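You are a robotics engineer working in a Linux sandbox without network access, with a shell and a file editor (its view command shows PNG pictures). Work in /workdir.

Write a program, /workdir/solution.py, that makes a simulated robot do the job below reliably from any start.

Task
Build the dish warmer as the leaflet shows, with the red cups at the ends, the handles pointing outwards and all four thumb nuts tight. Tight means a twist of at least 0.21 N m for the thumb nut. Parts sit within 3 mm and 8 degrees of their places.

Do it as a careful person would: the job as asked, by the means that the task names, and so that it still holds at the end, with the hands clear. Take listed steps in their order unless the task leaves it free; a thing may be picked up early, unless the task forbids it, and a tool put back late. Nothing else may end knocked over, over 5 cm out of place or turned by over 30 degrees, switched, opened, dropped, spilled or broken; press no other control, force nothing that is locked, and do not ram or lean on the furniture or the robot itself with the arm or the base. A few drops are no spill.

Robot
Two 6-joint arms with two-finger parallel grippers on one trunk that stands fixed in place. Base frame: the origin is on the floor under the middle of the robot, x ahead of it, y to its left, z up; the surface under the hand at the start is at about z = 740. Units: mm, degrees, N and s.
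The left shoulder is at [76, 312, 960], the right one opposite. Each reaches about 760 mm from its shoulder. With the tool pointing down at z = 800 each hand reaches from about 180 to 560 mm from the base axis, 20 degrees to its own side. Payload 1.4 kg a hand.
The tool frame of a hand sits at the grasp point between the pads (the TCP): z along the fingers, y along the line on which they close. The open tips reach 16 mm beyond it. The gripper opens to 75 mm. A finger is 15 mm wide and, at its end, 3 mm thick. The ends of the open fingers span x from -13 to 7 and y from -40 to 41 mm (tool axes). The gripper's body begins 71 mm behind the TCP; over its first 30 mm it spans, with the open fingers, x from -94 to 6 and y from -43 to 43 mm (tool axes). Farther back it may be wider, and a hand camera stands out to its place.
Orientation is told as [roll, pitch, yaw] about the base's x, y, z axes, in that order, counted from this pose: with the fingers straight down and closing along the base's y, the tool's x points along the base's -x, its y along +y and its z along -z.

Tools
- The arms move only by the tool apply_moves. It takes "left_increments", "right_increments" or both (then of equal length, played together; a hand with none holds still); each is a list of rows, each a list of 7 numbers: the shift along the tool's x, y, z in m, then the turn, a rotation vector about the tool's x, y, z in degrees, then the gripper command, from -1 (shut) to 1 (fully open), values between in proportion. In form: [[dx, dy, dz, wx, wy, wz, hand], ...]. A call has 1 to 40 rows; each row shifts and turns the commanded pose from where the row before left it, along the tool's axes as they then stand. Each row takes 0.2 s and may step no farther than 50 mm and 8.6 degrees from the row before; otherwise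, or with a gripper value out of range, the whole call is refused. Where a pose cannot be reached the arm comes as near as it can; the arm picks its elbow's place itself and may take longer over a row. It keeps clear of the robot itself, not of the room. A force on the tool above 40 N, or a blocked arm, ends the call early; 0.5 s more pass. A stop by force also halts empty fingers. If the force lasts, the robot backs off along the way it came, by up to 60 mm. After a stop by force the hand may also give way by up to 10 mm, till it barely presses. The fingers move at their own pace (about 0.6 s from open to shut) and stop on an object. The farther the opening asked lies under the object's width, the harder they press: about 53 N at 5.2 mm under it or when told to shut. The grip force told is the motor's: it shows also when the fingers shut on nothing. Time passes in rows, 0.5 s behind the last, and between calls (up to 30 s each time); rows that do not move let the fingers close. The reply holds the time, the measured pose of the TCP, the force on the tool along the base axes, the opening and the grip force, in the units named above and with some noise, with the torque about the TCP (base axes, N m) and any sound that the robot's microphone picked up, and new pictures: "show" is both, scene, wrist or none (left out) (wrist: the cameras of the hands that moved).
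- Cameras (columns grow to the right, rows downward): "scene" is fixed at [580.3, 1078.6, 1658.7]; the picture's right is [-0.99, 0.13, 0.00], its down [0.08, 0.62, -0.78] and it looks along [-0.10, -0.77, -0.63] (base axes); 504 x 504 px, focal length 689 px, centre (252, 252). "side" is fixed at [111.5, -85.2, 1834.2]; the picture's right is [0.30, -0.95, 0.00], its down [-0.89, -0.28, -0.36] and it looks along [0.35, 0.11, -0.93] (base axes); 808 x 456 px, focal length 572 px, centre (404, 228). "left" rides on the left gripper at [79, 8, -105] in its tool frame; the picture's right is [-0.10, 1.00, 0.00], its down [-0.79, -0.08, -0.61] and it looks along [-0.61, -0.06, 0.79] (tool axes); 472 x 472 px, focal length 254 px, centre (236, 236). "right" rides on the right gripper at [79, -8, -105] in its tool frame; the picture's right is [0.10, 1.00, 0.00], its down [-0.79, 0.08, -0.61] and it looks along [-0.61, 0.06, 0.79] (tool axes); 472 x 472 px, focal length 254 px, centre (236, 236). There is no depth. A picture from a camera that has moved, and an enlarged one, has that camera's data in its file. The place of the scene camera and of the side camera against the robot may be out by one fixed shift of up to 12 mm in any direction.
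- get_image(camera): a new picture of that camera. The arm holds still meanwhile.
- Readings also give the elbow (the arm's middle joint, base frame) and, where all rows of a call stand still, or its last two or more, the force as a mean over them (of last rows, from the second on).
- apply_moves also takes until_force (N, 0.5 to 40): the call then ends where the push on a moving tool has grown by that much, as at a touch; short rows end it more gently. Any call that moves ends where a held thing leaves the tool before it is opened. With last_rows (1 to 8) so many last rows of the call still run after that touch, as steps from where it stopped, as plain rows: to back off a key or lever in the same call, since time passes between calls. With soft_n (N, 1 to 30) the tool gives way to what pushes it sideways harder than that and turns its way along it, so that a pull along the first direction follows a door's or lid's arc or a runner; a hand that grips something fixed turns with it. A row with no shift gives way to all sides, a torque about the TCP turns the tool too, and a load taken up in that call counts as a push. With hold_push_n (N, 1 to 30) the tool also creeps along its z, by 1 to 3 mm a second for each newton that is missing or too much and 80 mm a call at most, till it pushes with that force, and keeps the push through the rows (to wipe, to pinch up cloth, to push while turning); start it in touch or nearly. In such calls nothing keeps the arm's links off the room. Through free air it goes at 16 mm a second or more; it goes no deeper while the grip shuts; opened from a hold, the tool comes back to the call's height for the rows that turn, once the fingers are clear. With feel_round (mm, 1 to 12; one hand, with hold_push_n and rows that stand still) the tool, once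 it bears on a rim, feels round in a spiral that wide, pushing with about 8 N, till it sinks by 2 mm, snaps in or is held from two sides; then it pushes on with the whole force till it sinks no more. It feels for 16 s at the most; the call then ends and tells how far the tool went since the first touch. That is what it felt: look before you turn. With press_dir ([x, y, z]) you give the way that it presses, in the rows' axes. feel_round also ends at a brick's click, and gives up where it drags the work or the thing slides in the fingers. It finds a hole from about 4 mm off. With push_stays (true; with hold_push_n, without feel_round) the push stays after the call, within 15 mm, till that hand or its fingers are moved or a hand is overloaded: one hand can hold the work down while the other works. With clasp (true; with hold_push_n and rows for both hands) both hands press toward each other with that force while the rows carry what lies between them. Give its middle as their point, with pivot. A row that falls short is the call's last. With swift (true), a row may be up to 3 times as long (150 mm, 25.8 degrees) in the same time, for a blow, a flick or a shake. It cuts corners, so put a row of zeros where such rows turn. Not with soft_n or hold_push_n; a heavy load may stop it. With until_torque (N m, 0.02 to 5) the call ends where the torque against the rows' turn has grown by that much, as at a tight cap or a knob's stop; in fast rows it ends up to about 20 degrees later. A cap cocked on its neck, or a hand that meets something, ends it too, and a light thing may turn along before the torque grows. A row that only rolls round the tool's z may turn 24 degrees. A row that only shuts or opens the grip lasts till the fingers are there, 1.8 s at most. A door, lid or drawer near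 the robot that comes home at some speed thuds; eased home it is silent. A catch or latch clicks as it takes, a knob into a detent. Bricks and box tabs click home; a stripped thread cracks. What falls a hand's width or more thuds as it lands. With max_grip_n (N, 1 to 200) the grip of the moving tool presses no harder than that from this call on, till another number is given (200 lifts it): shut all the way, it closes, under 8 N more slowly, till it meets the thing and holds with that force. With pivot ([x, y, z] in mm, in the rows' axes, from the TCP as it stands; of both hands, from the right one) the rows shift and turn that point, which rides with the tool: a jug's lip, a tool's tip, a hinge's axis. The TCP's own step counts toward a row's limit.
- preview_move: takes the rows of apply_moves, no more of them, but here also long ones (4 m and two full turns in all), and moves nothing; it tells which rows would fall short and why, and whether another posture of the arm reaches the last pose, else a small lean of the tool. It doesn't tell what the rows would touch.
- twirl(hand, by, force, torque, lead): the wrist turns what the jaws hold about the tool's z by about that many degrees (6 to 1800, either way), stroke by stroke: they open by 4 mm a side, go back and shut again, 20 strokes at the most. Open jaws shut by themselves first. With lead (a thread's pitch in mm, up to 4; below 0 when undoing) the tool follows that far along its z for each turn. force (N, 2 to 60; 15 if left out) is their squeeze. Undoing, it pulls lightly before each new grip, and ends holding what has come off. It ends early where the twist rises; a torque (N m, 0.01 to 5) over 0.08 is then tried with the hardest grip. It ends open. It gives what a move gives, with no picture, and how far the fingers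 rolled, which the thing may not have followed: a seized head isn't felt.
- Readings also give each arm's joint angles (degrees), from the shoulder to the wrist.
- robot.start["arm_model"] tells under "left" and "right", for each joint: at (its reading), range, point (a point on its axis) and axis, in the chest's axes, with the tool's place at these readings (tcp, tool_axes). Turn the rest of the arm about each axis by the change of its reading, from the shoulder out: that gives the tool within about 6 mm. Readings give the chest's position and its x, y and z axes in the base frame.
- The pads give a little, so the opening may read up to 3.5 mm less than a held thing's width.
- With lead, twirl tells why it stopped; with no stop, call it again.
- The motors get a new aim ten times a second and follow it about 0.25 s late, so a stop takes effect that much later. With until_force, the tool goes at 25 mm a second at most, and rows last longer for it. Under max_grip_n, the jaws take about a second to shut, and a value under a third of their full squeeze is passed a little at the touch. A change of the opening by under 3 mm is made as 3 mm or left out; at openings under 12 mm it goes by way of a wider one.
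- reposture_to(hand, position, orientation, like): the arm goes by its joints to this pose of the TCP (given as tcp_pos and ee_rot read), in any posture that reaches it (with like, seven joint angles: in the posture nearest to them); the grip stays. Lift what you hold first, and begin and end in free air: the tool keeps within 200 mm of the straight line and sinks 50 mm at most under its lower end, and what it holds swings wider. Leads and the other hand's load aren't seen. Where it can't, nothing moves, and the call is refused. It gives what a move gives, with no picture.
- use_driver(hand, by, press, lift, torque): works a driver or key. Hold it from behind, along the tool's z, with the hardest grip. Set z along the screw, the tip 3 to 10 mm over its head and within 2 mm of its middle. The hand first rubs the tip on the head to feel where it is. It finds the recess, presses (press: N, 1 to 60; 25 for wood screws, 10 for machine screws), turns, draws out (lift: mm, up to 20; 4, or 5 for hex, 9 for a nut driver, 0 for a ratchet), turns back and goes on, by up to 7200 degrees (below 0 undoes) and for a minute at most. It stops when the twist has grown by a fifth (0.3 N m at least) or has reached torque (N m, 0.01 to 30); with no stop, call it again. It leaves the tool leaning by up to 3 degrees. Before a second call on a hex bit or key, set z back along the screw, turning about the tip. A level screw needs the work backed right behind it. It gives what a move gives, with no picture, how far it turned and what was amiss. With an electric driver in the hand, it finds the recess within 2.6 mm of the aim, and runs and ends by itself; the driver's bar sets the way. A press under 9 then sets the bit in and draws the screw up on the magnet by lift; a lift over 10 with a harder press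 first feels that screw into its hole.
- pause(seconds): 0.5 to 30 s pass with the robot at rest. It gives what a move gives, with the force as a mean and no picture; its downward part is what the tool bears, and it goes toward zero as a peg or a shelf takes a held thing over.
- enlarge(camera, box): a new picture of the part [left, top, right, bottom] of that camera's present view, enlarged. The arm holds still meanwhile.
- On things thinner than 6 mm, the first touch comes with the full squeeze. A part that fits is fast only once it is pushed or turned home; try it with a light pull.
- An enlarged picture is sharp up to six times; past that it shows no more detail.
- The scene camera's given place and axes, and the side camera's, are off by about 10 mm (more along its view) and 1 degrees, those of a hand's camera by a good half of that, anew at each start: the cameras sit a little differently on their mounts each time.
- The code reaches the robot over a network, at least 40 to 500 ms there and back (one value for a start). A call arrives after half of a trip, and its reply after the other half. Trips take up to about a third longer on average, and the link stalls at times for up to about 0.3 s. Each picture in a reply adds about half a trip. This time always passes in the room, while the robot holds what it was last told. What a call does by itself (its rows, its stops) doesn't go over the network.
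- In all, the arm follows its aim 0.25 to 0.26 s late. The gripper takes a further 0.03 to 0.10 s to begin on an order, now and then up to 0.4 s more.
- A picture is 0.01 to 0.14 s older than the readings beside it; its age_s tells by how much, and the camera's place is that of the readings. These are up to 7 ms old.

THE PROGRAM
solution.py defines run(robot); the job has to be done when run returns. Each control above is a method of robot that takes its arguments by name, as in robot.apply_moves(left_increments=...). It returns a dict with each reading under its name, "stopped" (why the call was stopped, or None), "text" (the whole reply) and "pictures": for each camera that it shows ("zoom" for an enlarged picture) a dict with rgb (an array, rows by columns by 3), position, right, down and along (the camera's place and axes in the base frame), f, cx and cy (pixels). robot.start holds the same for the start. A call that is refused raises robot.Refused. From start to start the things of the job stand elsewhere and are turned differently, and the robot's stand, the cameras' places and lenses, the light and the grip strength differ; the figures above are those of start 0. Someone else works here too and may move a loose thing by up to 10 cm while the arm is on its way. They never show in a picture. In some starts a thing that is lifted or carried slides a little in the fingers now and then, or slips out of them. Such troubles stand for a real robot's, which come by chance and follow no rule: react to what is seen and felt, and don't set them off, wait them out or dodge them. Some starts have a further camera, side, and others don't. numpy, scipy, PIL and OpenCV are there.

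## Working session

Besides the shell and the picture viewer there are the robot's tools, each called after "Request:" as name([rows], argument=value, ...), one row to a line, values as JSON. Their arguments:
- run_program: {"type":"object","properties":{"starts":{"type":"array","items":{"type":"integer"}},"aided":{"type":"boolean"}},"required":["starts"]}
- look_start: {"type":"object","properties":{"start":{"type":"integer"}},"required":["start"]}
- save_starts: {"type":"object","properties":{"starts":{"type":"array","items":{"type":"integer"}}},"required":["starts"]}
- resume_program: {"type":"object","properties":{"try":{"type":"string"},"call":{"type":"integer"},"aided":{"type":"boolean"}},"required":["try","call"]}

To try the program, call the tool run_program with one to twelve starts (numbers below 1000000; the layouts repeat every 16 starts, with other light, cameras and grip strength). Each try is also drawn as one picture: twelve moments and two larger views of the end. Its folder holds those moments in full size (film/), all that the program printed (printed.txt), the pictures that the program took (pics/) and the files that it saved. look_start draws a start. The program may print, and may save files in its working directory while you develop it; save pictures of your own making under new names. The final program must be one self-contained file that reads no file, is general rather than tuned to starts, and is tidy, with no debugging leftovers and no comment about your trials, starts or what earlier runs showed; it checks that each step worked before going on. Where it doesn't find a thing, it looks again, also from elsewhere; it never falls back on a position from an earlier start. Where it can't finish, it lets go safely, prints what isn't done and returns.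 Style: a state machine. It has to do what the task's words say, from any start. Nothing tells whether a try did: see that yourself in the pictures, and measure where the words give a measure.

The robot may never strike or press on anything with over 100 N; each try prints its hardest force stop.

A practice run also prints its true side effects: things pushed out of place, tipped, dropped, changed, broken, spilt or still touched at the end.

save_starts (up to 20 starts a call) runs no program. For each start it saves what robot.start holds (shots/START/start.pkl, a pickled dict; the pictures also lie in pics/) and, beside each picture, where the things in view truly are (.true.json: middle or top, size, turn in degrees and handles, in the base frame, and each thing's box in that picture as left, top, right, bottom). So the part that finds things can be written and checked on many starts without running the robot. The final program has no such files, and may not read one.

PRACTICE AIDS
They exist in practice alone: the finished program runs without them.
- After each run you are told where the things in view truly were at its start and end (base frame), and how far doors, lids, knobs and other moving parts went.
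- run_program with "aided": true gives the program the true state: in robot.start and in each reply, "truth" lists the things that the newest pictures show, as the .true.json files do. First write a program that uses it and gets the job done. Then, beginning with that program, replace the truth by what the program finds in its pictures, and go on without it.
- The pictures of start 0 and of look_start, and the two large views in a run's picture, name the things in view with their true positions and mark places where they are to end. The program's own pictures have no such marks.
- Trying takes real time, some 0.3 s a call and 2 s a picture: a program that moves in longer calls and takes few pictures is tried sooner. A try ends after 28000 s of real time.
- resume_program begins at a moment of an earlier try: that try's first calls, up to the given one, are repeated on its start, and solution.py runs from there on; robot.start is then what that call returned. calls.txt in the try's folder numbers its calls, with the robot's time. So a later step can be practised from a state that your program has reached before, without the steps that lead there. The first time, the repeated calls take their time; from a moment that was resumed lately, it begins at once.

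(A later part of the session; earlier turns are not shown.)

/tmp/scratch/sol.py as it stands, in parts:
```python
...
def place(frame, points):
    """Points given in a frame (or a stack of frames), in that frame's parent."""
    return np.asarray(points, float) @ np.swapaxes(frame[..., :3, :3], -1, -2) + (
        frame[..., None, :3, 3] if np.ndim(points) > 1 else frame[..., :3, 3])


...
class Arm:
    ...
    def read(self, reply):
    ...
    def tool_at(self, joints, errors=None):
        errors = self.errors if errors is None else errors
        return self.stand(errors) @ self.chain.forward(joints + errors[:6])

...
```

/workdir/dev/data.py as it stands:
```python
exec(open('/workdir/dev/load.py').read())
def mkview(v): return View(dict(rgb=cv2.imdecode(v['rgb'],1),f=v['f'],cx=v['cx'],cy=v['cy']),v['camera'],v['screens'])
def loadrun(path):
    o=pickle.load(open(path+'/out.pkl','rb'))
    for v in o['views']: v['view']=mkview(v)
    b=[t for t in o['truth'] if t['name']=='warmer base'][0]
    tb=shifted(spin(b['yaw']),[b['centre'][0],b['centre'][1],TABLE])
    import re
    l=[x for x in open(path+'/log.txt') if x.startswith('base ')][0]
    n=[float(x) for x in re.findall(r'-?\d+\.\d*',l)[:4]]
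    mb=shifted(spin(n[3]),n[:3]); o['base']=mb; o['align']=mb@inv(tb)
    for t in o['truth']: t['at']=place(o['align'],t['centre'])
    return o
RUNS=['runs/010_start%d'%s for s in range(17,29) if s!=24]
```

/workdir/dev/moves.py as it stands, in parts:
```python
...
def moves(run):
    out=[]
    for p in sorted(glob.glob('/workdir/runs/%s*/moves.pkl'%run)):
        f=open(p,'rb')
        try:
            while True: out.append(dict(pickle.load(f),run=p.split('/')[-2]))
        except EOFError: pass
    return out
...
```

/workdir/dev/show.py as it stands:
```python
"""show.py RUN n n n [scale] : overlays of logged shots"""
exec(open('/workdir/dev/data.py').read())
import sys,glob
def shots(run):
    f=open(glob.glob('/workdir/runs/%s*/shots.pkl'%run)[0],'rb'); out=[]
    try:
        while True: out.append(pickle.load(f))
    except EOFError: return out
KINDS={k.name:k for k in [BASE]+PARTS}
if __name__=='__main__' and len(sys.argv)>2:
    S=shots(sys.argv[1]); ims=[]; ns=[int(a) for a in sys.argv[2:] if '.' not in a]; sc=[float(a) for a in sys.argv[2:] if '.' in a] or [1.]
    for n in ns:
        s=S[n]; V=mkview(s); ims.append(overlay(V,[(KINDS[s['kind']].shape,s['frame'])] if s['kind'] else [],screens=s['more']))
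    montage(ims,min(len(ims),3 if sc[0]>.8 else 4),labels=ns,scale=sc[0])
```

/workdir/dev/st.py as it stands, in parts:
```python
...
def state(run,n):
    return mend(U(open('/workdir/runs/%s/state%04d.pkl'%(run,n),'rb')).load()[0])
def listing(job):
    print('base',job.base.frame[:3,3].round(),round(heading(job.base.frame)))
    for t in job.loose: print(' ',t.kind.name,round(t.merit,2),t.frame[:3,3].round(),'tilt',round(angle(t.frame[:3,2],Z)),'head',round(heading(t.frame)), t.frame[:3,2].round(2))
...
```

```bash
cd /workdir; python3 /tmp/t.py pillar 038_start80 038_start81 038_start92 | cut -c1-100 > /tmp/o1 & python3 /tmp/t.py handle 038_start80 038_start88 038_start92 038_start89 | cut -c1-100 > /tmp/o2; wait; cat /tmp/o1 /tmp/o2 | sed 's/038_start//; s/== FIT call//; s/ t [0-9.]* cpu [0-9.]*//; s/til.* (/(/; s/True//'
```

```text
80  300 left
    [  4.29  -5.08 112.65]  ('0.84', '0.13') -> [  4.1  -4.9 112.7]  0.77 0.11 125
    [ 2.4  -2.13 98.81] ('0.79', '0.13') -> [ 2.9 -2.1 99. ]  0.75 0.12 132
    [ 3.04 -0.9  98.74] ('0.81', '0.13') -> [ 3.2 -0.8 99. ]  0.81 0.11 132
    [ 1.25 -3.68 95.2 ] ('0.81', '0.13') -> [ 1.5 -3.4 95.5]  0.81 0.12 138
    [ 1.48 -2.67 90.5 ] ('0.81', '0.13') -> [ 1.7 -2.5 90.7]  0.82 0.12 144
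    [-0.17 -0.21 77.54] ('0.81', '0.12') -> [-0.  -0.  77.6]  0.76 0.12 131
80  326 left
    [  1.06  -0.09 112.12]  ('0.82', '0.27') -> [  1.3  -0.  111.8]  0.81 0.35 210
    [ 0.45 -3.04 97.83] ('0.84', '0.23') -> [ 0.9 -3.5 97.5]  0.76 0.30 212
    [ 2.4  -1.05 97.96] ('0.82', '0.24') -> [ 2.6 -1.7 97.4]  0.76 0.31 214
    [ 2.07 -1.37 96.35] ('0.82', '0.24') -> [ 2.4 -2.  95.7]  0.79 0.30 214
    [ 1.28 -1.93 90.5 ] ('0.84', '0.22') -> [ 1.7 -2.5 90. ]  0.78 0.29 210
    [ 0.43 -1.1  78.11] ('0.83', '0.20') -> [ 0.6 -1.7 77.5]  0.75 0.28 199
80  352 left
    [ -0.52  -0.26 117.81]  ('0.79', '0.23') -> [ -0.2  -0.2 117.8]  0.77 0.20 54
    [ -1.01   0.45 101.09]  ('0.80', '0.07') -> [ 1.6 -0.  99.1]  0.73 0.06 76
    [ 0.15  0.47 83.98] ('0.84', '0.06') -> [ 2.5  0.6 81.8]  0.71 0.05 66
80  372 left
    [  5.97  -3.97 112.87]  ('0.84', '0.09') -> [  5.8  -4.3 112.8]  0.66 0.06 9
    [ 4.74 -4.13 96.24] ('0.65', '0.04') -> [ 0.9 -2.5 96.7] False 0.53 0.03 24
    [ 1.33  0.4  97.53] ('0.83', '0.05') -> [-2.3  2.  97.8] False 0.55 0.03 24
    [ 3.56 -3.94 91.71] ('0.65', '0.07') -> [-0.7 -1.9 92. ] False 0.60 0.03 27
    [ 2.32  1.34 91.61] ('0.87', '0.05') -> [-1.8  3.2 91.8] False 0.69 0.03 32
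    [ 1.26  0.16 91.11] ('0.90', '0.06') -> [-2.6  2.3 91.5] False 0.56 0.03 21
80  423 right
    [ -1.87   1.7  110.81]  ('0.83', '0.46') -> [ -2.2   1.5 110.9]  0.82 0.69 179
    [-1.48 -1.82 96.1 ] ('0.71', '0.11') -> [-1.9 -1.9 95.2]  0.73 0.19 130
    [-0.68 -0.22 80.99] ('0.72', '0.11') -> [-1.3 -0.4 79.8]  0.74 0.16 150
81  284 left
    [  3.8   -3.6  115.09]  ('0.78', '0.13') -> [  4.1  -3.7 114.9]  0.77 0.09 111
    [ 2.   -1.28 97.72] ('0.83', '0.12') -> [ 2.2 -1.2 97.3]  0.69 0.11 110
    [-0.73 -0.65 79.4 ] ('0.83', '0.11') -> [ 0.3 -0.6 79.1]  0.73 0.11 115
81  302 left
    [ -6.29   4.54 112.3 ]  ('0.83', '0.57') -> [ -6.2   4.4 112.5]  0.79 0.73 176
    [-1.85  0.9  97.23] ('0.77', '0.42') -> [-1.9  1.  97.5]  0.73 0.70 173
    [-1.04  1.27 90.54] ('0.79', '0.41') -> [-0.9  1.5 90.8]  0.75 0.68 166
    [ 0.05  0.75 78.13] ('0.78', '0.36') -> [ 0.2  0.6 78.4]  0.76 0.62 165
81  324 left
    [ -2.42  -6.48 112.29]  ('0.90', '0.12') -> [ -2.2  -6.5 112.2]  0.90 0.06 103
    [ 1.94 -4.07 99.62] ('0.92', '0.12') -> [ 2.  -4.2 99.6]  0.92 0.06 112
    [ 0.79 -3.77 96.17] ('0.92', '0.12') -> [ 0.9 -3.8 96.2]  0.92 0.06 109
    [ 1.2  -4.03 96.14] ('0.93', '0.12') -> [ 1.3 -4.1 96.1]  0.93 0.06 113
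    [ 6.4   0.35 91.14] ('0.90', '0.10') -> [ 5.8 -0.1 91.2]  0.91 0.05 89
    [ 3.96  0.57 91.65] ('0.92', '0.10') -> [ 2.8  0.  91.7]  0.91 0.05 91
81  351 left
    [  2.54   1.17 111.52]  ('0.66', '0.07') -> [ -1.8   3.9 112.2]  0.62 0.06 14
    [-0.8  -0.62 95.93] ('0.74', '0.05') -> [-5.6  3.7 97.2] False 0.39 0.02 16
81  381 right
    [ -1.91   3.49 109.66]  ('0.75', '0.50') -> [ -2.4   2.8 110.2]  0.73 0.78 186
    [-0.26 -1.23 96.18] ('0.80', '0.10') -> [-0.2 -0.7 95.4]  0.75 0.13 190
    [-0.04 -0.04 81.14] ('0.81', '0.08') -> [ 0.1  0.6 80.4]  0.79 0.10 189
92  365 left
    [ -1.39   1.15 115.  ]  ('0.75', '0.21') -> [ -0.6   1.7 115.4]  0.73 0.17 179
    [-0.13  2.79 99.97] ('0.79', '0.19') -> [  0.7   3.3 100.1]  0.75 0.17 182
    [ 0.19  3.21 96.03] ('0.79', '0.18') -> [ 0.8  3.7 96.1]  0.75 0.17 187
    [-0.64  3.68 96.35] ('0.78', '0.19') -> [-0.2  4.1 96.2]  0.75 0.17 182
    [ 0.11  3.02 90.23] ('0.78', '0.18') -> [ 0.7  3.4 90.1]  0.77 0.17 187
    [-0.03  0.14 78.81] ('0.76', '0.17') -> [ 0.5  0.6 78.9]  0.75 0.17 181
92  391 left
    [ -2.51   4.25 116.82]  ('0.77', '0.13') -> [ -2.5   3.8 116.6]  0.78 0.10 130
    [-0.51  3.24 94.22] ('0.77', '0.11') -> [-0.8  3.  94.7]  0.79 0.10 126
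    [-0.9   3.87 91.67] ('0.85', '0.11') -> [-1.3  3.6 91.8]  0.78 0.11 132
    [-0.09  4.11 91.76] ('0.84', '0.11') -> [-0.6  4.  91.8]  0.78 0.11 134
    [-1.29  3.63 89.38] ('0.82', '0.10') -> [-1.4  3.5 90.2]  0.82 0.10 130
    [ 0.78  0.62 76.88] ('0.78', '0.09') -> [ 0.2  0.1 77.1]  0.78 0.09 116
92  417 left
    [ -2.97  -0.21 115.28]  ('0.73', '0.23') -> [ -4.7   0.4 116.4]  0.70 0.17 171
    [-1.71  2.33 98.39] ('0.77', '0.20') -> [-3.7  3.4 99.2]  0.71 0.19 193
    [-3.57 -2.11 98.19] ('0.77', '0.21') -> [-5.2 -0.6 98.8]  0.75 0.19 197
    [-2.16 -1.37 97.99] ('0.78', '0.21') -> [-3.9 -0.2 98.5]  0.75 0.18 189
    [-0.31  1.92 89.28] ('0.78', '0.20') -> [-2.   3.2 89.7]  0.74 0.19 193
    [ 0.8  -0.07 78.37] ('0.78', '0.19') -> [-0.5  0.7 78.6]  0.75 0.17 179
92  446 left
    [ -1.64  -3.99 113.4 ]  ('0.65', '0.31') -> [ -1.5  -4.2 113.5]  0.67 0.32 58
    [-0.07  0.48 97.3 ] ('0.85', '0.21') -> [-0.3  0.2 97.1]  0.84 0.14 41
    [-0.55 -0.46 81.66] ('0.85', '0.17') -> [-0.9 -0.7 81.4]  0.80 0.12 38
92  464 left
    [  3.23   2.43 109.76]  ('0.74', '0.10') -> [  3.1   1.7 109.5]  0.76 0.05 75
    [-0.83  0.17 96.84] ('0.75', '0.11') -> [-0.7 -0.1 96.8]  0.75 0.06 87
    [-0.75 -0.5  82.38] ('0.79', '0.10') -> [-0.5 -0.5 82.5]  0.78 0.06 95
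80  491 right
    [-0.67  0.74 41.28] ('0.65', '0.13') -> [ 0.3  0.6 43.1]  0.75 0.29 93
    [-2.34  0.51 30.15] ('0.68', '0.12') -> [-0.7  0.1 32.4]  0.78 0.26 92
    [-1.19  0.9  15.36] ('0.84', '0.11') -> [ 0.3 -0.  17.3]  0.79 0.24 99
80  509 right
    [ 0.42 -2.15 50.42] ('0.93', '0.22') -> [ 0.4 -1.1 50.3]  0.74 0.41 151
    [ 0.2  -2.63 27.74] ('0.86', '0.19') -> [ 0.4 -2.3 28.2]  0.70 0.39 136
    [-0.79 -1.82 23.97] ('0.85', '0.17') -> [-0.6 -1.6 24.4]  0.71 0.39 135
    [ 0.33  1.08 13.32] ('0.75', '0.11') -> [ 0.6  1.4 13.8]  0.73 0.39 128
88  907 right
    [-0.92  1.5  41.14] ('0.64', '0.15') -> [-0.8  1.2 43. ]  0.69 0.30 88
    [-1.04  0.43 30.49] ('0.76', '0.12') -> [-1.  -0.2 33.4]  0.74 0.26 90
    [-0.36  0.28 15.27] ('0.83', '0.12') -> [-0.1 -0.3 18.5]  0.75 0.25 99
88  926 right
    [ 2.39 -0.56 46.94] ('0.82', '0.07') -> [ 3.   0.4 48.7]  0.70 0.20 158
    [ 4.79  5.42 24.27] ('0.74', '0.05') -> [ 5.1  2.9 26. ]  0.64 0.21 134
88  1009 right
    [-0.01  2.73 46.27] ('0.83', '0.23') -> [-0.6  4.  46.3]  0.71 0.39 142
    [-1.02  0.77 31.85] ('0.84', '0.18') -> [-1.6  1.8 32.3]  0.68 0.39 136
    [ 0.56 -0.68 11.05] ('0.71', '0.10') -> [-0.3  0.5 11.4]  0.60 0.37 101
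92  542 right
    [-2.01  0.81 46.47] ('0.84', '0.20') -> [-1.3  0.4 45.9]  0.80 0.53 131
    [-1.27  1.84 28.38] ('0.84', '0.14') -> [-1.   1.3 27.4]  0.76 0.31 112
    [ 0.3   0.6  17.07] ('0.84', '0.11') -> [ 0.2  0.  16. ]  0.74 0.27 99
92  561 right
    [-0.24 -1.63 46.35] ('0.70', '0.11') -> [ 0.1 -2.7 47.3]  0.75 0.35 106
    [-0.96  0.86 30.73] ('0.81', '0.10') -> [-0.4  0.4 31.2]  0.73 0.28 105
    [ 0.84  0.19 14.16] ('0.85', '0.11') -> [ 0.8  0.2 15.6]  0.78 0.23 100
89  459 right
    [ 0.36 -1.19 47.26] ('0.74', '0.22') -> [ 0.3 -1.5 49.6]  0.69 0.40 109
    [-0.51 -1.87 28.77] ('0.83', '0.15') -> [-0.1 -2.9 32.2]  0.70 0.27 99
    [-0.41  0.11 21.06] ('0.77', '0.14') -> [ 0.1 -1.1 24.4]  0.72 0.26 101
    [-0.16  0.96 11.28] ('0.82', '0.13') -> [ 0.6 -0.4 14.5]  0.70 0.25 91
89  480 right
    [ 0.52 -2.5  45.93] ('0.81', '0.20') -> [ 0.3 -3.4 48.7]  0.62 0.41 117
    [ 0.6  -3.04 30.91] ('0.79', '0.16') -> [ 0.5 -4.3 33. ]  0.63 0.38 109
    [ 0.3  -2.62 30.4 ] ('0.78', '0.16') -> [ 0.  -3.7 32.1]  0.63 0.38 107
    [ 0.17 -2.61 30.36] ('0.78', '0.15') -> [ 0.  -3.7 32. ]  0.62 0.37 107
    [-1.33  0.58 20.91] ('0.68', '0.09') -> [-1.5 -0.8 22.8]  0.60 0.38 96
    [ 0.89  1.74 10.56] ('0.63', '0.09') -> [ 0.7  1.  11.6]  0.57 0.34 81
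```

```bash
cd /workdir; ls shots | head -40 | tr '\n' ' '; python3 -c "
import json,glob
f=sorted(glob.glob('shots/12/pics/*true.json'))
print(f)
for t in json.load(open(f[-1])) if isinstance(json.load(open(f[-1])),list) else json.load(open(f[-1])).values(): print(str(t)[:230])
"; ls dev/x*.py; tail -30 dev/x7.py
```

```text
0 1 10 11 12 13 14 15 2 3 4 5 6 7 8 9 ['shots/12/pics/000_left.true.json', 'shots/12/pics/000_right.true.json', 'shots/12/pics/000_scene.true.json', 'shots/12/pics/000_side.true.json']
0.0
[{'name': 'warmer base', 'centre': [404.0, 38.0, 792.0], 'size': [330.0, 130.0, 105.0], 'yaw': -17.0, 'tilt': 0, 'foot_top_z': [740.0, 845.0], 'box': [381, 165, 450, 330]}, {'name': 'top grid', 'centre': [653.0, 50.0, 746.0], 'siz
dev/x1.py
dev/x2.py
dev/x3.py
dev/x4.py
dev/x5.py
dev/x6.py
dev/x7.py
def x_wrench(self, arm, nut):
    for sq in (20, 35, 200):
        self.grip_nut(arm, sq)
        log('  >> squeeze', sq, self.rig.last[arm.hand + '_grip_force'], 'twist', arm.twist)
        for most in [3] * 6 + [6] * 3 + [12] * 2:
            before = arm.joints[5]
            try: self.stroke(arm, nut.frame[:3, 3], most, 3)
            except Setback as e: log('  >>', e); break
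            log('  >> wrench', most, 'moved %.1f' % (arm.joints[5] - before), 'lead %.2f' % (arm.command[5] - arm.joints[5]), 'twist', arm.twist, 'w', arm.opening, self.rig.last[arm.hand + '_wrist_torque'], self.rig.last[arm.hand + '_contact_force'])
        self.wind_back(arm, nut)
        log('  >> nut', nut.frame[:3, 3])
    self.todo = self.todo[:1]
    return True
Job.wrench = x_wrench
```

```bash
cd /workdir; python3 -c "
import json,glob
for t in json.load(open('shots/12/pics/000_side.true.json'))['things'] if 'things' in json.load(open('shots/12/pics/000_side.true.json')) else list(json.load(open('shots/12/pics/000_side.true.json')).values())[1]: print(t['name'],t['centre'],t['size'],t['yaw'],t['tilt'])
import cv2,numpy as np
ims=[cv2.imread('shots/%d/pics/000_scene.png'%k) for k in (12,0,1,2)]
s=cv2.imread('shots/12/pics/000_side.png')
cv2.imwrite('/tmp/v.png',np.vstack([np.hstack(ims[:3]),np.hstack([s,np.zeros((456,1512-808,3),np.uint8)])]))
"
```

```text
warmer base [404.0, 38.0, 792.0] [330.0, 130.0, 105.0] -17.0 0
top grid [653.0, 50.0, 746.0] [312.0, 120.0, 12.0] -90.0 0
candle cup [373.0, 428.0, 750.0] [47.0, 47.0, 20.0] -101.0 0
tea light [575.0, 529.0, 755.0] [38.0, 38.0, 16.0] 180.0 25
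candle cup [470.0, 535.0, 756.0] [47.0, 47.0, 20.0] -97.0 15
tea light [536.0, 420.0, 756.0] [38.0, 38.0, 16.0] -90.0 0
candle cup [395.0, 324.0, 750.0] [47.0, 47.0, 20.0] 162.0 0
tea light [537.0, 318.0, 756.0] [38.0, 38.0, 16.0] 40.0 0
candle cup [464.0, 350.0, 758.0] [47.0, 47.0, 20.0] -90.0 0
tea light [736.0, 375.0, 748.0] [38.0, 38.0, 16.0] -117.0 0
china pillar [582.0, 477.0, 775.0] [20.0, 20.0, 55.0] -29.0 0
china pillar [593.0, 420.0, 775.0] [20.0, 20.0, 55.0] -90.0 0
china pillar [639.0, 269.0, 767.0] [20.0, 20.0, 55.0] -132.0 0
china pillar [554.0, 232.0, 767.0] [20.0, 20.0, 55.0] 7.0 0
wooden handle [558.0, -186.0, 756.0] [63.0, 120.0, 16.0] -90.0 0
wooden handle [558.0, -279.0, 756.0] [63.0, 120.0, 16.0] -90.0 0
```

View /tmp/v.png

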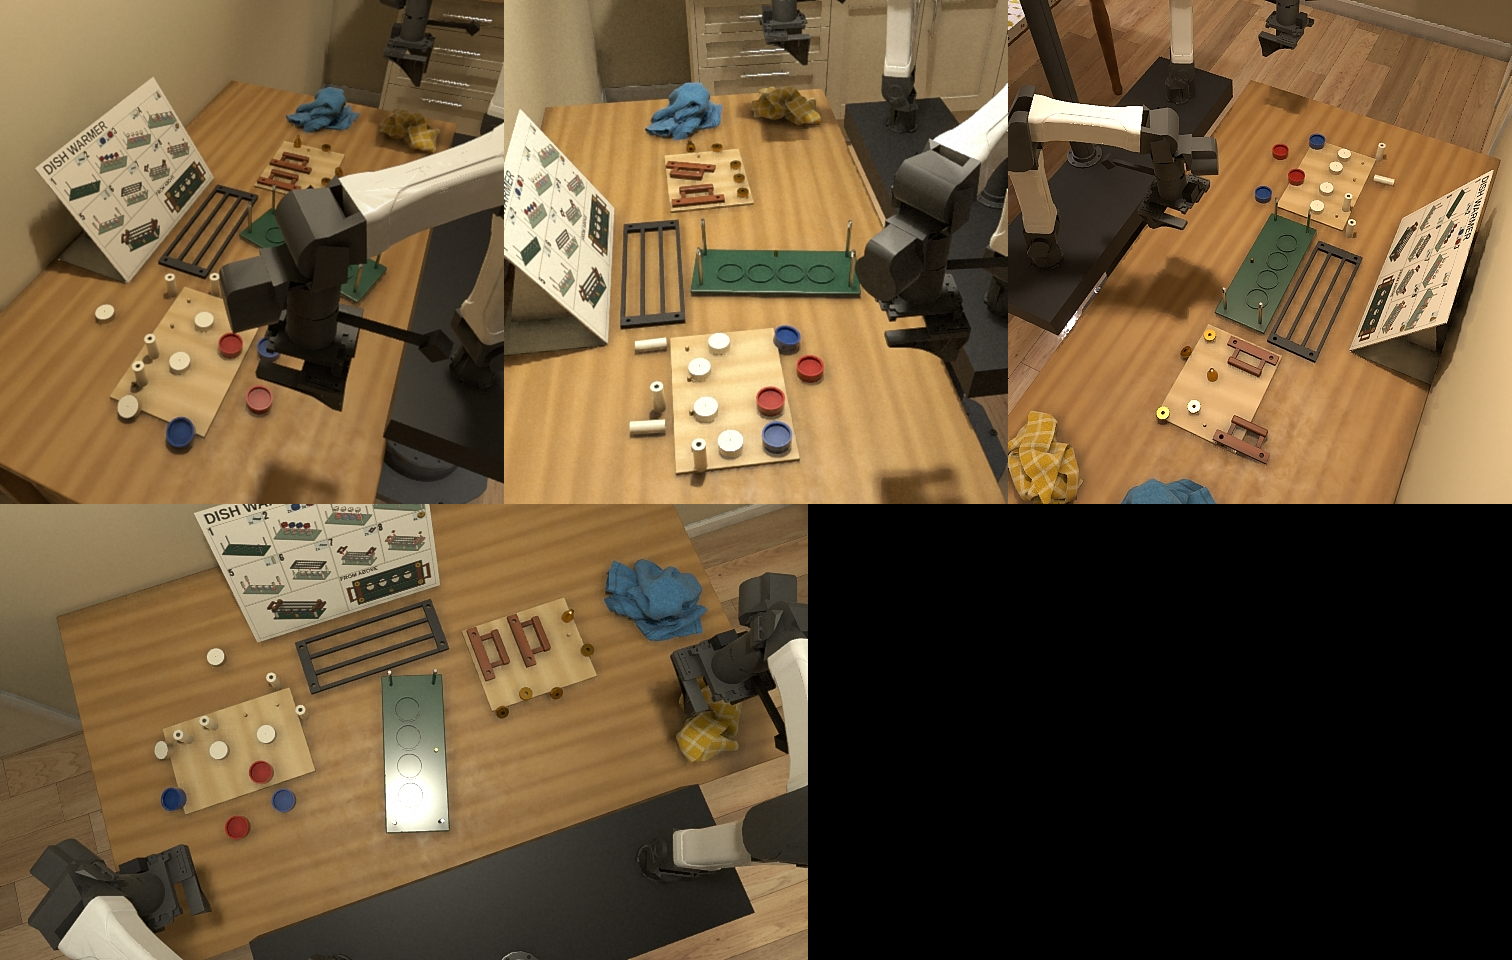

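```bash
cd /workdir; sed -n 378,500p runs/038_start92/log.txt | grep -v "in hand" | cut -c1-175; cat dev/moves.py
```

```text
    offset [ 0.77 -1.02  0.24] tilt 0.58
    left 4 free miss [ 1.5  -0.55  2.25 -0.28 -0.41 -0.05] lead [ 0.07 -1.13 -1.12  0.91 -0.14 -0.14] F [-0.4, 1.3, -3.5] w 46.70
== CHECK call 241 t 457.40 cpu 37.09
    track base sup 0.67 seen 0.23 [ 1.57  1.36  1.59  0.01 -0.13 -0.04] #111
    track tea light sup 0.94 seen 0.68 [-0.99 -0.64 -0.45  0.37 -0.61  0.  ] #112
  checked tea light True [-0.9  -0.57 -0.53  0.39 -0.64  0.  ]
== CHOOSE call 242 t 457.40 cpu 37.31
== CHOOSE call 242 t 457.40 cpu 37.31
  plan tea light left 0.66 direct [720. 389. 748.] lean 45/45 put [326. 125. 792.]
== PICK call 242 t 457.40 cpu 38.06
    left 17 free miss [ 4.56 -1.64  3.74 -0.07 -1.1   0.01] lead [-0.4   1.07 -0.3  -0.31 -0.88  1.03] F [-11.4, -0.6, 0.2] w 51.60
    track tea light sup 0.81 seen 1.00 [ 4.46  3.97  3.98  0.29 -0.9   0.01] #113
    !! apply_moves stopped in row 8 (left hand): the force on the tool passed its limit at 40 N (the readings are from after the stop); the commanded pose is now the measured 
SETBACK stopped in row 8 (left hand): the force on the tool passed its limit at 40 N (the readings are from after the stop); the commanded pose is now the measured one
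== RECOVER call 245 t 467.10 cpu 38.17
    left 7 touch miss [-5.78  3.4  -9.03 -0.38  1.81  0.34] lead [ 0.64 -2.82  0.94 -0.72  1.11 -0.67] F [11.8, 1.1, -0.4] w 59.70
== CHOOSE call 250 t 474.30 cpu 38.18
  plan tea light left 0.93 relay [720. 389. 748.] lean 45/45 put [478. 143. 761.]
== PICK call 250 t 474.30 cpu 39.89
    left 16 free miss [ 2.36  3.01 -4.68  0.05 -0.68  0.18] lead [ 0.5   0.86 -1.62  0.91  0.92 -0.88] F [-12.4, 0.3, 0.2] w 51.60
    track tea light sup 0.81 seen 1.00 [ 4.47  0.24  4.    0.37 -1.02 -0.01] #114
    left 4 free miss [17.54 -0.21 38.24  0.25 -5.82 -0.19] lead [-0.31  5.41 -2.04  3.72 -0.66  0.84] F [-11.3, -1.2, 9.2] w 51.60
SETBACK an arm has not got where it was sent
== RECOVER call 253 t 483.60 cpu 39.98
    !! apply_moves stopped in row 2 (left hand): the force on the tool passed its limit at 40 N (the readings are from after the stop); the commanded pose is now the measured 
SETBACK stopped in row 2 (left hand): the force on the tool passed its limit at 40 N (the readings are from after the stop); the commanded pose is now the measured one
== RECOVER call 254 t 484.70 cpu 39.98
    left 7 touch miss [ 4.77  3.16 37.35  0.3  -4.14  0.24] lead [ 0.48  2.47 -2.13  3.08  0.82 -0.85] F [13.2, 1.6, 0.7] w 59.70
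== CHOOSE call 259 t 492.00 cpu 40.00
  plan tea light left 1.13 relay [720. 389. 748.] lean 45/45 put [480.  68. 761.]
== PICK call 259 t 492.00 cpu 41.76
    left 16 free miss [ 1.48  0.84 -3.68  0.06 -0.68  0.08] lead [ 0.3   1.37 -2.41  1.16 -0.03 -0.  ] F [-9.4, 0.1, -0.4] w 51.60
    track tea light sup 0.82 seen 1.00 [ 4.12  0.4   4.    0.42 -0.9  -0.01] #115
    left 4 free miss [15.79 -2.58 29.97  0.19 -5.15 -0.4 ] lead [-0.5   4.93 -2.54  4.03 -0.65  0.83] F [-11.2, -1.1, 6.9] w 51.60
SETBACK an arm has not got where it was sent
== RECOVER call 262 t 501.30 cpu 41.86
    left 7 touch miss [-3.74  1.47  3.2   0.15  0.62  0.26] lead [ 0.32 -1.39  0.26 -0.21  0.62 -0.81] F [14.3, 1.1, 0.1] w 59.70
== CHOOSE call 267 t 508.80 cpu 41.87
  plan tea light left 1.34 relay [720. 389. 748.] lean 45/45 put [478. 202. 761.]
== PICK call 267 t 508.80 cpu 43.67
    left 16 free miss [ 1.8   0.75 -1.01 -0.   -0.83  0.13] lead [-0.18  1.57 -2.26  0.92 -0.01 -0.71] F [-11.8, -0.9, 0.8] w 51.60
    track tea light sup 0.83 seen 1.00 [ 3.36  4.06  3.95  0.28 -0.86  0.01] #116
    left 4 free miss [ 7.44 -2.73 15.69  0.25 -2.68 -0.37] lead [-0.52  4.33 -3.24  2.9  -0.85  0.71] F [-14.4, -1.6, 4.9] w 51.60
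    !! apply_moves stopped in row 8 (left hand): the force on the tool passed its limit at 40 N (the readings are from after the stop); the commanded pose is now the measured 
SETBACK stopped in row 8 (left hand): the force on the tool passed its limit at 40 N (the readings are from after the stop); the commanded pose is now the measured one
== RECOVER call 271 t 520.60 cpu 43.77
    left 7 touch miss [ 0.06  4.23 19.28  0.33 -1.89  0.23] lead [ 0.58  1.15 -2.41  2.5   0.79 -1.04] F [15.2, 1.3, -1.2] w 59.70
== CHOOSE call 276 t 527.90 cpu 43.78
== SEARCH call 276 t 527.90 cpu 43.78
    left 15 free miss [-0.91 -3.22 -7.16 -0.32  1.07 -0.13] lead [-0.64  0.31  0.61 -1.08 -1.08 -0.63] F [1.9, -0.5, 2.2] w 0.00
  in seat 0.40 True [0. 0. 0. 0. 0. 0.]
  searched tea light [(np.float64(0.6), array([720., 392., 751.]), 1)]
    left 5 free miss [ 0.52  4.49  4.09  1.02 -0.67  0.12] lead [ 0.05  1.39 -0.32  0.66 -1.28  0.37] F [-10.2, -8.4, -0.8] w 0.00
  in seat 0.40 True [0. 0. 0. 0. 0. 0.]
  searched tea light [(np.float64(0.7), array([723., 392., 750.]), 0)]
== CHOOSE call 280 t 535.30 cpu 44.05
  plan tea light left inf direct [723. 392. 748.] lean 0/0 put [331. 131. 793.]
SETBACK the tea light cannot be reached
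== RECOVER call 280 t 535.30 cpu 45.84
== CHOOSE call 282 t 539.70 cpu 45.84
== SEARCH call 282 t 539.70 cpu 45.84
    left 5 free miss [-0.27 -0.5   0.32 -0.72  0.41  0.36] lead [ 0.22 -1.29  0.98 -1.5   0.99  0.68] F [6.1, 3.2, 0.2] w 0.00
  in seat 0.40 True [0. 0. 0. 0. 0. 0.]
  searched tea light [(np.float64(0.62), array([721., 388., 751.]), 1)]
    left 7 free miss [ 0.24 -0.81  3.68  0.04 -0.39 -0.07] lead [ 0.15  1.65 -1.21  0.78  0.85  0.81] F [-12.8, 0.1, -2.2] w 0.00
  in seat 0.40 True [0. 0. 0. 0. 0. 0.]
  searched tea light [(np.float64(0.67), array([721., 389., 751.]), 1)]
== CHOOSE call 286 t 545.50 cpu 46.09
  plan tea light left 1.39 relay [721. 389. 748.] lean 45/45 put [478. 218. 761.]
== PICK call 286 t 545.50 cpu 47.87
    left 16 free miss [-1.55 -0.84 -1.46  0.1   0.08 -0.04] lead [-0.34  1.78 -2.33 -0.07  0.76  0.77] F [-10.2, -1.4, 0.1] w 51.60
    track tea light sup 0.80 seen 1.00 [ 1.77  5.8   3.6   0.44 -0.96  0.02] #121
    !! apply_moves stopped in row 8 (left hand): the force on the tool passed its limit at 40 N (the readings are from after the stop); the commanded pose is now the measured 
SETBACK stopped in row 8 (left hand): the force on the tool passed its limit at 40 N (the readings are from after the stop); the commanded pose is now the measured one
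== RECOVER call 289 t 555.40 cpu 47.96
    left 7 touch miss [-1.82  3.37 15.24  0.28 -1.21  0.29] lead [ 0.51  0.69 -1.99  1.83  0.72 -0.92] F [13.2, 0.5, -0.9] w 59.70
== CHOOSE call 294 t 562.50 cpu 47.98
  plan tea light left 1.60 relay [721. 389. 748.] lean 45/45 put [478.  -7. 761.]
== PICK call 294 t 562.50 cpu 49.79
    left 16 free miss [ 1.71  3.14 -1.49  0.13 -1.    0.21] lead [ 0.5   1.66 -2.67  1.48  0.86 -0.88] F [-7.2, 0.5, 0.8] w 51.60
    track tea light sup 0.82 seen 1.00 [ 2.36  1.46  3.6   0.34 -0.95  0.  ] #122
    !! apply_moves stopped in row 7 (left hand): the force on the tool passed its limit at 40 N (the readings are from after the stop); the commanded pose is now the measured 
SETBACK stopped in row 7 (left hand): the force on the tool passed its limit at 40 N (the readings are from after the stop); the commanded pose is now the measured one
== RECOVER call 297 t 571.70 cpu 49.89
    left 7 touch miss [ 3.39  3.14 20.33  0.19 -2.78  0.17] lead [ 0.52  0.89 -2.03  3.21  0.95 -0.87] F [13.3, 1.9, -1.0] w 59.70
== CHOOSE call 302 t 578.80 cpu 49.90
  plan tea light left 1.86 relay [721. 389. 748.] lean 45/45 put [328. 308. 761.]
== PICK call 302 t 578.80 cpu 51.76
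    left 16 free miss [ 3.28  2.61  0.01  0.24 -1.06  0.28] lead [ 0.4   1.22 -1.52  0.82  0.67 -0.03] F [-12.6, 0.0, 0.2] w 51.60
    track tea light sup 0.83 seen 1.00 [ 2.34  1.09  3.61  0.42 -0.89  0.  ] #123
    left 4 free miss [-1.71 -2.37 -5.2  -0.21  0.3  -0.37] lead [-0.36  1.61 -0.86  0.21 -0.56  0.74] F [-16.0, -0.9, 3.2] w 51.60
    left 1 touch miss [ 5.49 -1.11  9.13 -0.01 -1.47 -0.28] lead [-0.32  1.83 -0.77 -0.11  1.11 -0.06] F [-7.8, -0.6, 2.6] w 51.60
    left 3 touch miss [ 0.68 -1.73  2.46 -0.07 -0.18 -0.16] lead [-0.37 -1.91  0.54 -0.76  0.95  0.04] F [6.6, -0.8, -2.8] w 51.60
    gripped [36.2] 38
    left 6 free miss [-6.41  1.3  -3.95 -0.07  1.47  0.22] lead [ 0.38 -1.81 -0.11 -0.3   0.79 -0.77] F [13.9, 1.9, -2.3] w 36.20
    track tea light sup 0.84 seen 0.73 [ 9.16  3.75  1.59  0.53 -0.26 -0.01] #124
== SET_DOWN call 310 t 595.90 cpu 51.99
    left 17 free miss [-5.76 -0.1  -0.78  0.31  1.11 -0.24] lead [-0.22  1.19  0.39 -0.28 -1.57  0.54] F [0.4, -0.7, 2.2] w 36.20
    track tea light sup 0.83 seen 0.74 [ 0.02  0.69 -0.02 -0.86 -0.03 -0.32] #125
    left 8 touch miss [-2.18 -1.57  1.4  -0.42  0.1  -0.24] lead [-0.19  1.35  0.49 -1.4   1.18  0.35] F [-1.2, -1.3, 6.6] w 36.20
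    left 4 free miss [ 1.21  0.54  1.25  0.02 -0.21 -0.09] lead [ 0.04 -1.26 -0.82  0.42  0.04 -0.18] F [0.4, -0.3, -3.8] w 46.20
== CHOOSE call 316 t 609.40 cpu 52.08
  plan tea light left 0.14 direct [328. 298. 748.] lean 0/0 put [331. 131. 793.]
== PICK call 316 t 609.40 cpu 52.26
    left 12 free miss [-1.55  1.93 -2.11 -0.11  0.34  0.07] lead [ 0.66  0.72 -1.37  0.91  0.98 -1.16] F [-4.8, 0.4, -0.9] w 52.10
    track tea light sup 0.92 seen 1.00 [-0.5   2.16 -1.69  0.11 -1.14  0.  ] #126
    left 5 free miss [-0.97  0.57 -0.92  0.2   0.44  0.27] lead [ 0.04  0.72  0.86 -1.02  0.67  0.23] F [0.2, -0.5, 2.8] w 52.10
    left 2 touch miss [-1.99 -0.23 -1.86 -0.11  0.24  0.07] lead [ 0.03  0.87  0.35 -0.46 -0.76  0.84] F [1.2, -0.5, 2.1] w 52.10
    left 1 touch miss [ 0.39  0.72  0.98  0.19 -0.06  0.17] lead [ 0.05 -1.4  -1.02  0.54  0.68  0.12] F [-0.8, -0.3, -3.4] w 52.10
    gripped [36.2] 38
    left 6 free miss [ 1.18 -0.01  0.09  0.01 -0.2   0.1 ] lead [ 0.01 -1.37 -0.99  0.83 -0.01  0.09] F [0.3, -0.3, -3.4] w 36.20
    track tea light sup 0.89 seen 0.80 [ 1.44  1.06  1.19  0.3  -1.4   0.01] #127
== FIT call 324 t 624.30 cpu 52.41
    left 16 free miss [-1.05 -1.24 -2.17 -0.65  0.46 -0.  ] lead [ 0.35  0.9  -1.32  1.12 -0.08  0.69] F [-4.2, 4.2, -1.2] w 36.20
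    track tea light sup 0.85 seen 0.81 [ 0.27  0.16  0.11 -0.03 -0.04  0.01] #128
    track base sup 0.70 seen 0.34 [-3.06 -2.18 -1.6  -0.08  0.15 -0.12] #129
    offset [ 1.14 -1.33 31.71] tilt 1.73
    lowest 1
    left 3 free miss [-0.09  0.59  0.78 -0.22 -0.26  0.24] lead [ 0.33  1.51  0.28 -0.45  0.88 -0.65] F [0.8, 0.2, 3.0] w 36.20
    track tea light sup 0.91 seen 0.81 [-0.08  0.21  0.47  0.05  0.09 -0.  ] #130
import pickle,glob,numpy as np,sys
np.set_printoptions(precision=2,suppress=True,linewidth=200)
def moves(run):
    out=[]
    for p in sorted(glob.glob('/workdir/runs/%s*/moves.pkl'%run)):
        f=open(p,'rb')
        try:
            while True: out.append(dict(pickle.load(f),run=p.split('/')[-2]))
        except EOFError: pass
    return out
if len(sys.argv)>2:
    for m in moves(sys.argv[1])[-int(sys.argv[2]):]: print(m['hand'][0],len(m['path']),m['path'][-1].round(),m['way'],'miss',m['path'][-1]-m['joints'],'lead',m['command']-m['joints'])
    print(m['state'].T)
```

```bash
cd /workdir; ls runs/038_start92/film | head -20; python3 dev/show.py 038_start92 113 114 116 123 117 119; cat > /tmp/t.py <<'E'
exec(open('/workdir/dev/st.py').read())
sys.argv=sys.argv[:1]
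exec(open('/workdir/dev/moves.py').read())
job=state('038_start92',242); listing(job); arm=job.arms[0]
for m in moves('038_start92'):
    if 242<m['call']<310 and m['hand']=='left':
        t=arm.tool_at(m['joints']); g=arm.tool_at(m['path'][-1])
        print(m['call'],m['joints'].round(1),'goal',m['path'][-1].round(1),t[:3,3].round(),'x',t[:3,0].round(2),'z',t[:3,2].round(2),'cam',place(t,[79,8,-105]).round())
print(arm.chain.limits, arm.chain.points, arm.chain.stretched, arm.errors)
E
python3 /tmp/t.py
```

```text
00_0s.png
01_75s.png
02_150s.png
03_296s.png
04_577s.png
05_792s.png
06_1086s.png
07_1341s.png
08_1831s.png
09_2496s.png
10_2773s.png
11_3088s.png
base [343.  41. 740.] 90
  thumb nut 0.85 [ 442. -216.  755.] tilt 0 head 0 [0. 0. 1.]
  snuffer 0.85 [ 581. -362.  760.] tilt 0 head 0 [-0.  0.  1.]
  thumb nut 0.82 [ 492. -374.  755.] tilt 0 head 0 [-0. -0.  1.]
  handle 0.82 [ 559. -248.  753.] tilt 0 head -89 [-0.  0.  1.]
  thumb nut 0.81 [ 419. -158.  751.] tilt 43 head -90 [-0.69 -0.    0.73]
  handle 0.78 [ 557. -154.  753.] tilt 0 head -89 [-0.  0.  1.]
  thumb nut 0.77 [ 426. -280.  752.] tilt 51 head -91 [-0.78  0.02  0.63]
  grid 0.77 [647.  63. 746.] tilt 0 head 91 [-0.  0.  1.]
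  pillar 0.74 [542. 243. 768.] tilt 0 head 0 [-0. -0.  1.]
  tea light 0.74 [720. 389. 748.] tilt 0 head 0 [ 0. -0.  1.]
  pillar 0.73 [567. 489. 776.] tilt 0 head 0 [-0.  0.  1.]
  pillar 0.73 [579. 432. 776.] tilt 0 head 0 [-0. -0.  1.]
  pillar 0.71 [625. 281. 768.] tilt 0 head 0 [-0. -0.  1.]
  board 0.67 [512. 395. 748.] tilt 0 head 1 [0. 0. 1.]
  board 0.64 [ 528. -256.  748.] tilt 0 head 2 [-0.  0.  1.]
243 [ -2.   68.2  40.9  24.4 107.6 -17.2] goal [ -2.1  68.   41.7  24.8 107.5 -16.9] [703. 375. 832.] x [-0.6  -0.35 -0.72] z [ 0.63  0.35 -0.7 ] cam [585. 318. 848.]
248 [ -2.6  68.6  34.   32.8 107.2 -16.7] goal [ -2.2  67.9  34.2  31.3 107.4 -16.6] [697. 381. 855.] x [-0.63 -0.35 -0.7 ] z [ 0.6   0.35 -0.72] cam [581. 324. 875.]
251 [ -2.4  68.6  42.7  22.5 107.5 -16.9] goal [ -2.1  68.1  42.1  24.2 107.5 -17. ] [700. 380. 820.] x [-0.61 -0.35 -0.71] z [ 0.62  0.35 -0.7 ] cam [583. 322. 837.]
253 [ -2.8  79.9  24.3  24.3 106.9 -16.4] goal [ -2.9  84.   21.5  28.8 107.1 -16.4] [735. 385. 813.] x [-0.54 -0.34 -0.77] z [ 0.68  0.35 -0.64] cam [617. 328. 819.]
257 [ -2.2  63.   40.2  25.3 107.6 -17. ] goal [ -2.   67.6  37.4  27.7 107.5 -17.1] [711. 378. 892.] x [-0.54 -0.35 -0.77] z [ 0.68  0.36 -0.64] cam [592. 320. 898.]
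260 [ -2.2  68.1  43.4  22.3 107.6 -16.9] goal [ -2.1  68.1  42.1  24.2 107.5 -17. ] [700. 377. 821.] x [-0.61 -0.35 -0.71] z [ 0.62  0.35 -0.7 ] cam [582. 320. 838.]
262 [ -2.6  79.9  25.7  23.5 106.8 -16.4] goal [ -2.9  83.5  22.5  28.3 107.  -16.4] [733. 383. 805.] x [-0.55 -0.34 -0.76] z [ 0.68  0.35 -0.65] cam [614. 326. 813.]
265 [ -1.8  66.1  37.6  28.  107.7 -17. ] goal [ -1.7  66.9  37.1  27.1 107.4 -17. ] [706. 374. 868.] x [-0.58 -0.34 -0.74] z [ 0.65  0.35 -0.68] cam [588. 317. 881.]
268 [ -2.2  67.9  43.3  22.5 107.6 -17. ] goal [ -2.1  68.1  42.1  24.2 107.5 -17. ] [700. 377. 824.] x [-0.6  -0.35 -0.72] z [ 0.62  0.35 -0.7 ] cam [583. 320. 840.]
270 [ -3.   79.9  27.8  23.8 106.8 -16. ] goal [ -3.3  82.8  23.9  27.5 106.8 -16.1] [724. 386. 791.] x [-0.58 -0.34 -0.74] z [ 0.65  0.35 -0.68] cam [606. 330. 803.]
274 [ -2.5  64.2  43.   24.8 107.3 -16.6] goal [ -2.2  67.6  39.9  26.6 107.3 -16.8] [700. 381. 860.] x [-0.59 -0.35 -0.73] z [ 0.64  0.35 -0.68] cam [582. 323. 873.]
277 [ -16.5   18.8  118.6   -6.8   75.6 -108.2] goal [ -16.9   18.1  118.5   -7.2   75.4 -108. ] [546. 372. 922.] x [ 0.36 -0.84  0.41] z [ 0.74 -0.02 -0.68] cam [ 492.  303. 1020.]
279 [ -32.6   60.8   45.3   52.9   45.8 -103.2] goal [ -32.3   60.9   46.1   52.8   45.4 -103.7] [608. 492. 923.] x [ 0.43 -0.55  0.72] z [ 0.57 -0.45 -0.69] cam [ 577.  491. 1051.]
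283 [ -18.1   16.1  113.7    2.5   73.5 -104.1] goal [ -18.2   16.2  113.9    1.8   73.7 -103.4] [542. 379. 949.] x [ 0.33 -0.86  0.39] z [ 0.72 -0.04 -0.69] cam [ 487.  310. 1047.]
285 [ -2.1  48.1  56.4  41.1 103.5 -69.3] goal [ -2.2  48.5  56.3  41.2 103.5 -69.3] [640. 335. 913.] x [-0.1  -0.93 -0.36] z [ 0.48  0.27 -0.83] cam [574. 235. 969.]
287 [ -2.7  66.4  46.1  21.  104.4 -13.2] goal [ -2.8  66.9  44.9  21.7 104.3 -13.2] [697. 377. 823.] x [-0.64 -0.3  -0.71] z [ 0.64  0.31 -0.71] cam [576. 328. 842.]
292 [ -3.4  62.8  44.1  25.3 103.8 -12.7] goal [ -3.1  65.6  41.4  26.4 103.6 -12.8] [696. 383. 865.] x [-0.63 -0.3  -0.72] z [ 0.65  0.3  -0.69] cam [575. 334. 881.]
295 [ -3.1  66.5  46.4  19.5 104.3 -13.1] goal [ -2.8  66.9  44.9  21.7 104.3 -13.2] [700. 381. 823.] x [-0.62 -0.31 -0.72] z [ 0.65  0.31 -0.7 ] cam [579. 332. 839.]
300 [ -3.   62.6  45.2  23.4 104.  -13.2] goal [ -2.7  65.7  42.5  25.9 104.1 -13.3] [699. 379. 864.] x [-0.61 -0.3  -0.73] z [ 0.66  0.3  -0.68] cam [578. 330. 878.]
303 [ -3.   67.   45.3  20.1 104.5 -13.2] goal [ -2.8  66.9  44.9  21.7 104.3 -13.2] [702. 380. 825.] x [-0.62 -0.3  -0.72] z [ 0.65  0.31 -0.69] cam [581. 331. 841.]
305 [ -3.4  79.5  32.   22.1 103.5 -12.6] goal [ -3.5  79.7  30.5  23.1 103.8 -12.7] [715. 384. 770.] x [-0.64 -0.3  -0.7 ] z [ 0.64  0.3  -0.71] cam [594. 336. 789.]
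306 [ -3.4  80.2  30.6  21.1 103.6 -12.6] goal [ -3.5  80.7  30.9  21.7 103.8 -12.7] [722. 385. 774.] x [-0.62 -0.3  -0.72] z [ 0.66  0.3  -0.69] cam [600. 337. 789.]
307 [ -3.5  79.4  33.9  19.8 103.7 -12.7] goal [ -3.6  79.7  33.8  19.8 103.8 -12.6] [715. 385. 764.] x [-0.64 -0.3  -0.71] z [ 0.64  0.3  -0.71] cam [594. 336. 782.]
309 [ -3.   66.3  45.8  22.6 104.3 -13.2] goal [ -2.8  66.6  44.9  21.6 104.3 -13.1] [693. 379. 823.] x [-0.65 -0.31 -0.69] z [ 0.62  0.31 -0.72] cam [572. 330. 844.]
[[-148.  173.]
 [ -88.  118.]
 [   2.  175.]
 [ -88.   88.]
 [   2.  178.]
 [-118.  118.]] [[  59.9  299.9  919.2]
 [  75.2  312.7  960.1]
 [  91.3  326.1 1223.3]
 [ 284.3  487.9 1236.7]
 [ 314.1  512.9 1162.4]
 [ 283.6  487.4 1127.4]] 20.03549328325431 [-1.14  0.04  0.9   3.26  0.61 -2.3   0.61  0.39 -2.14  0.09 -0.56  0.14 -7.32  2.1  -0.87 -0.61  0.51  0.04]
```

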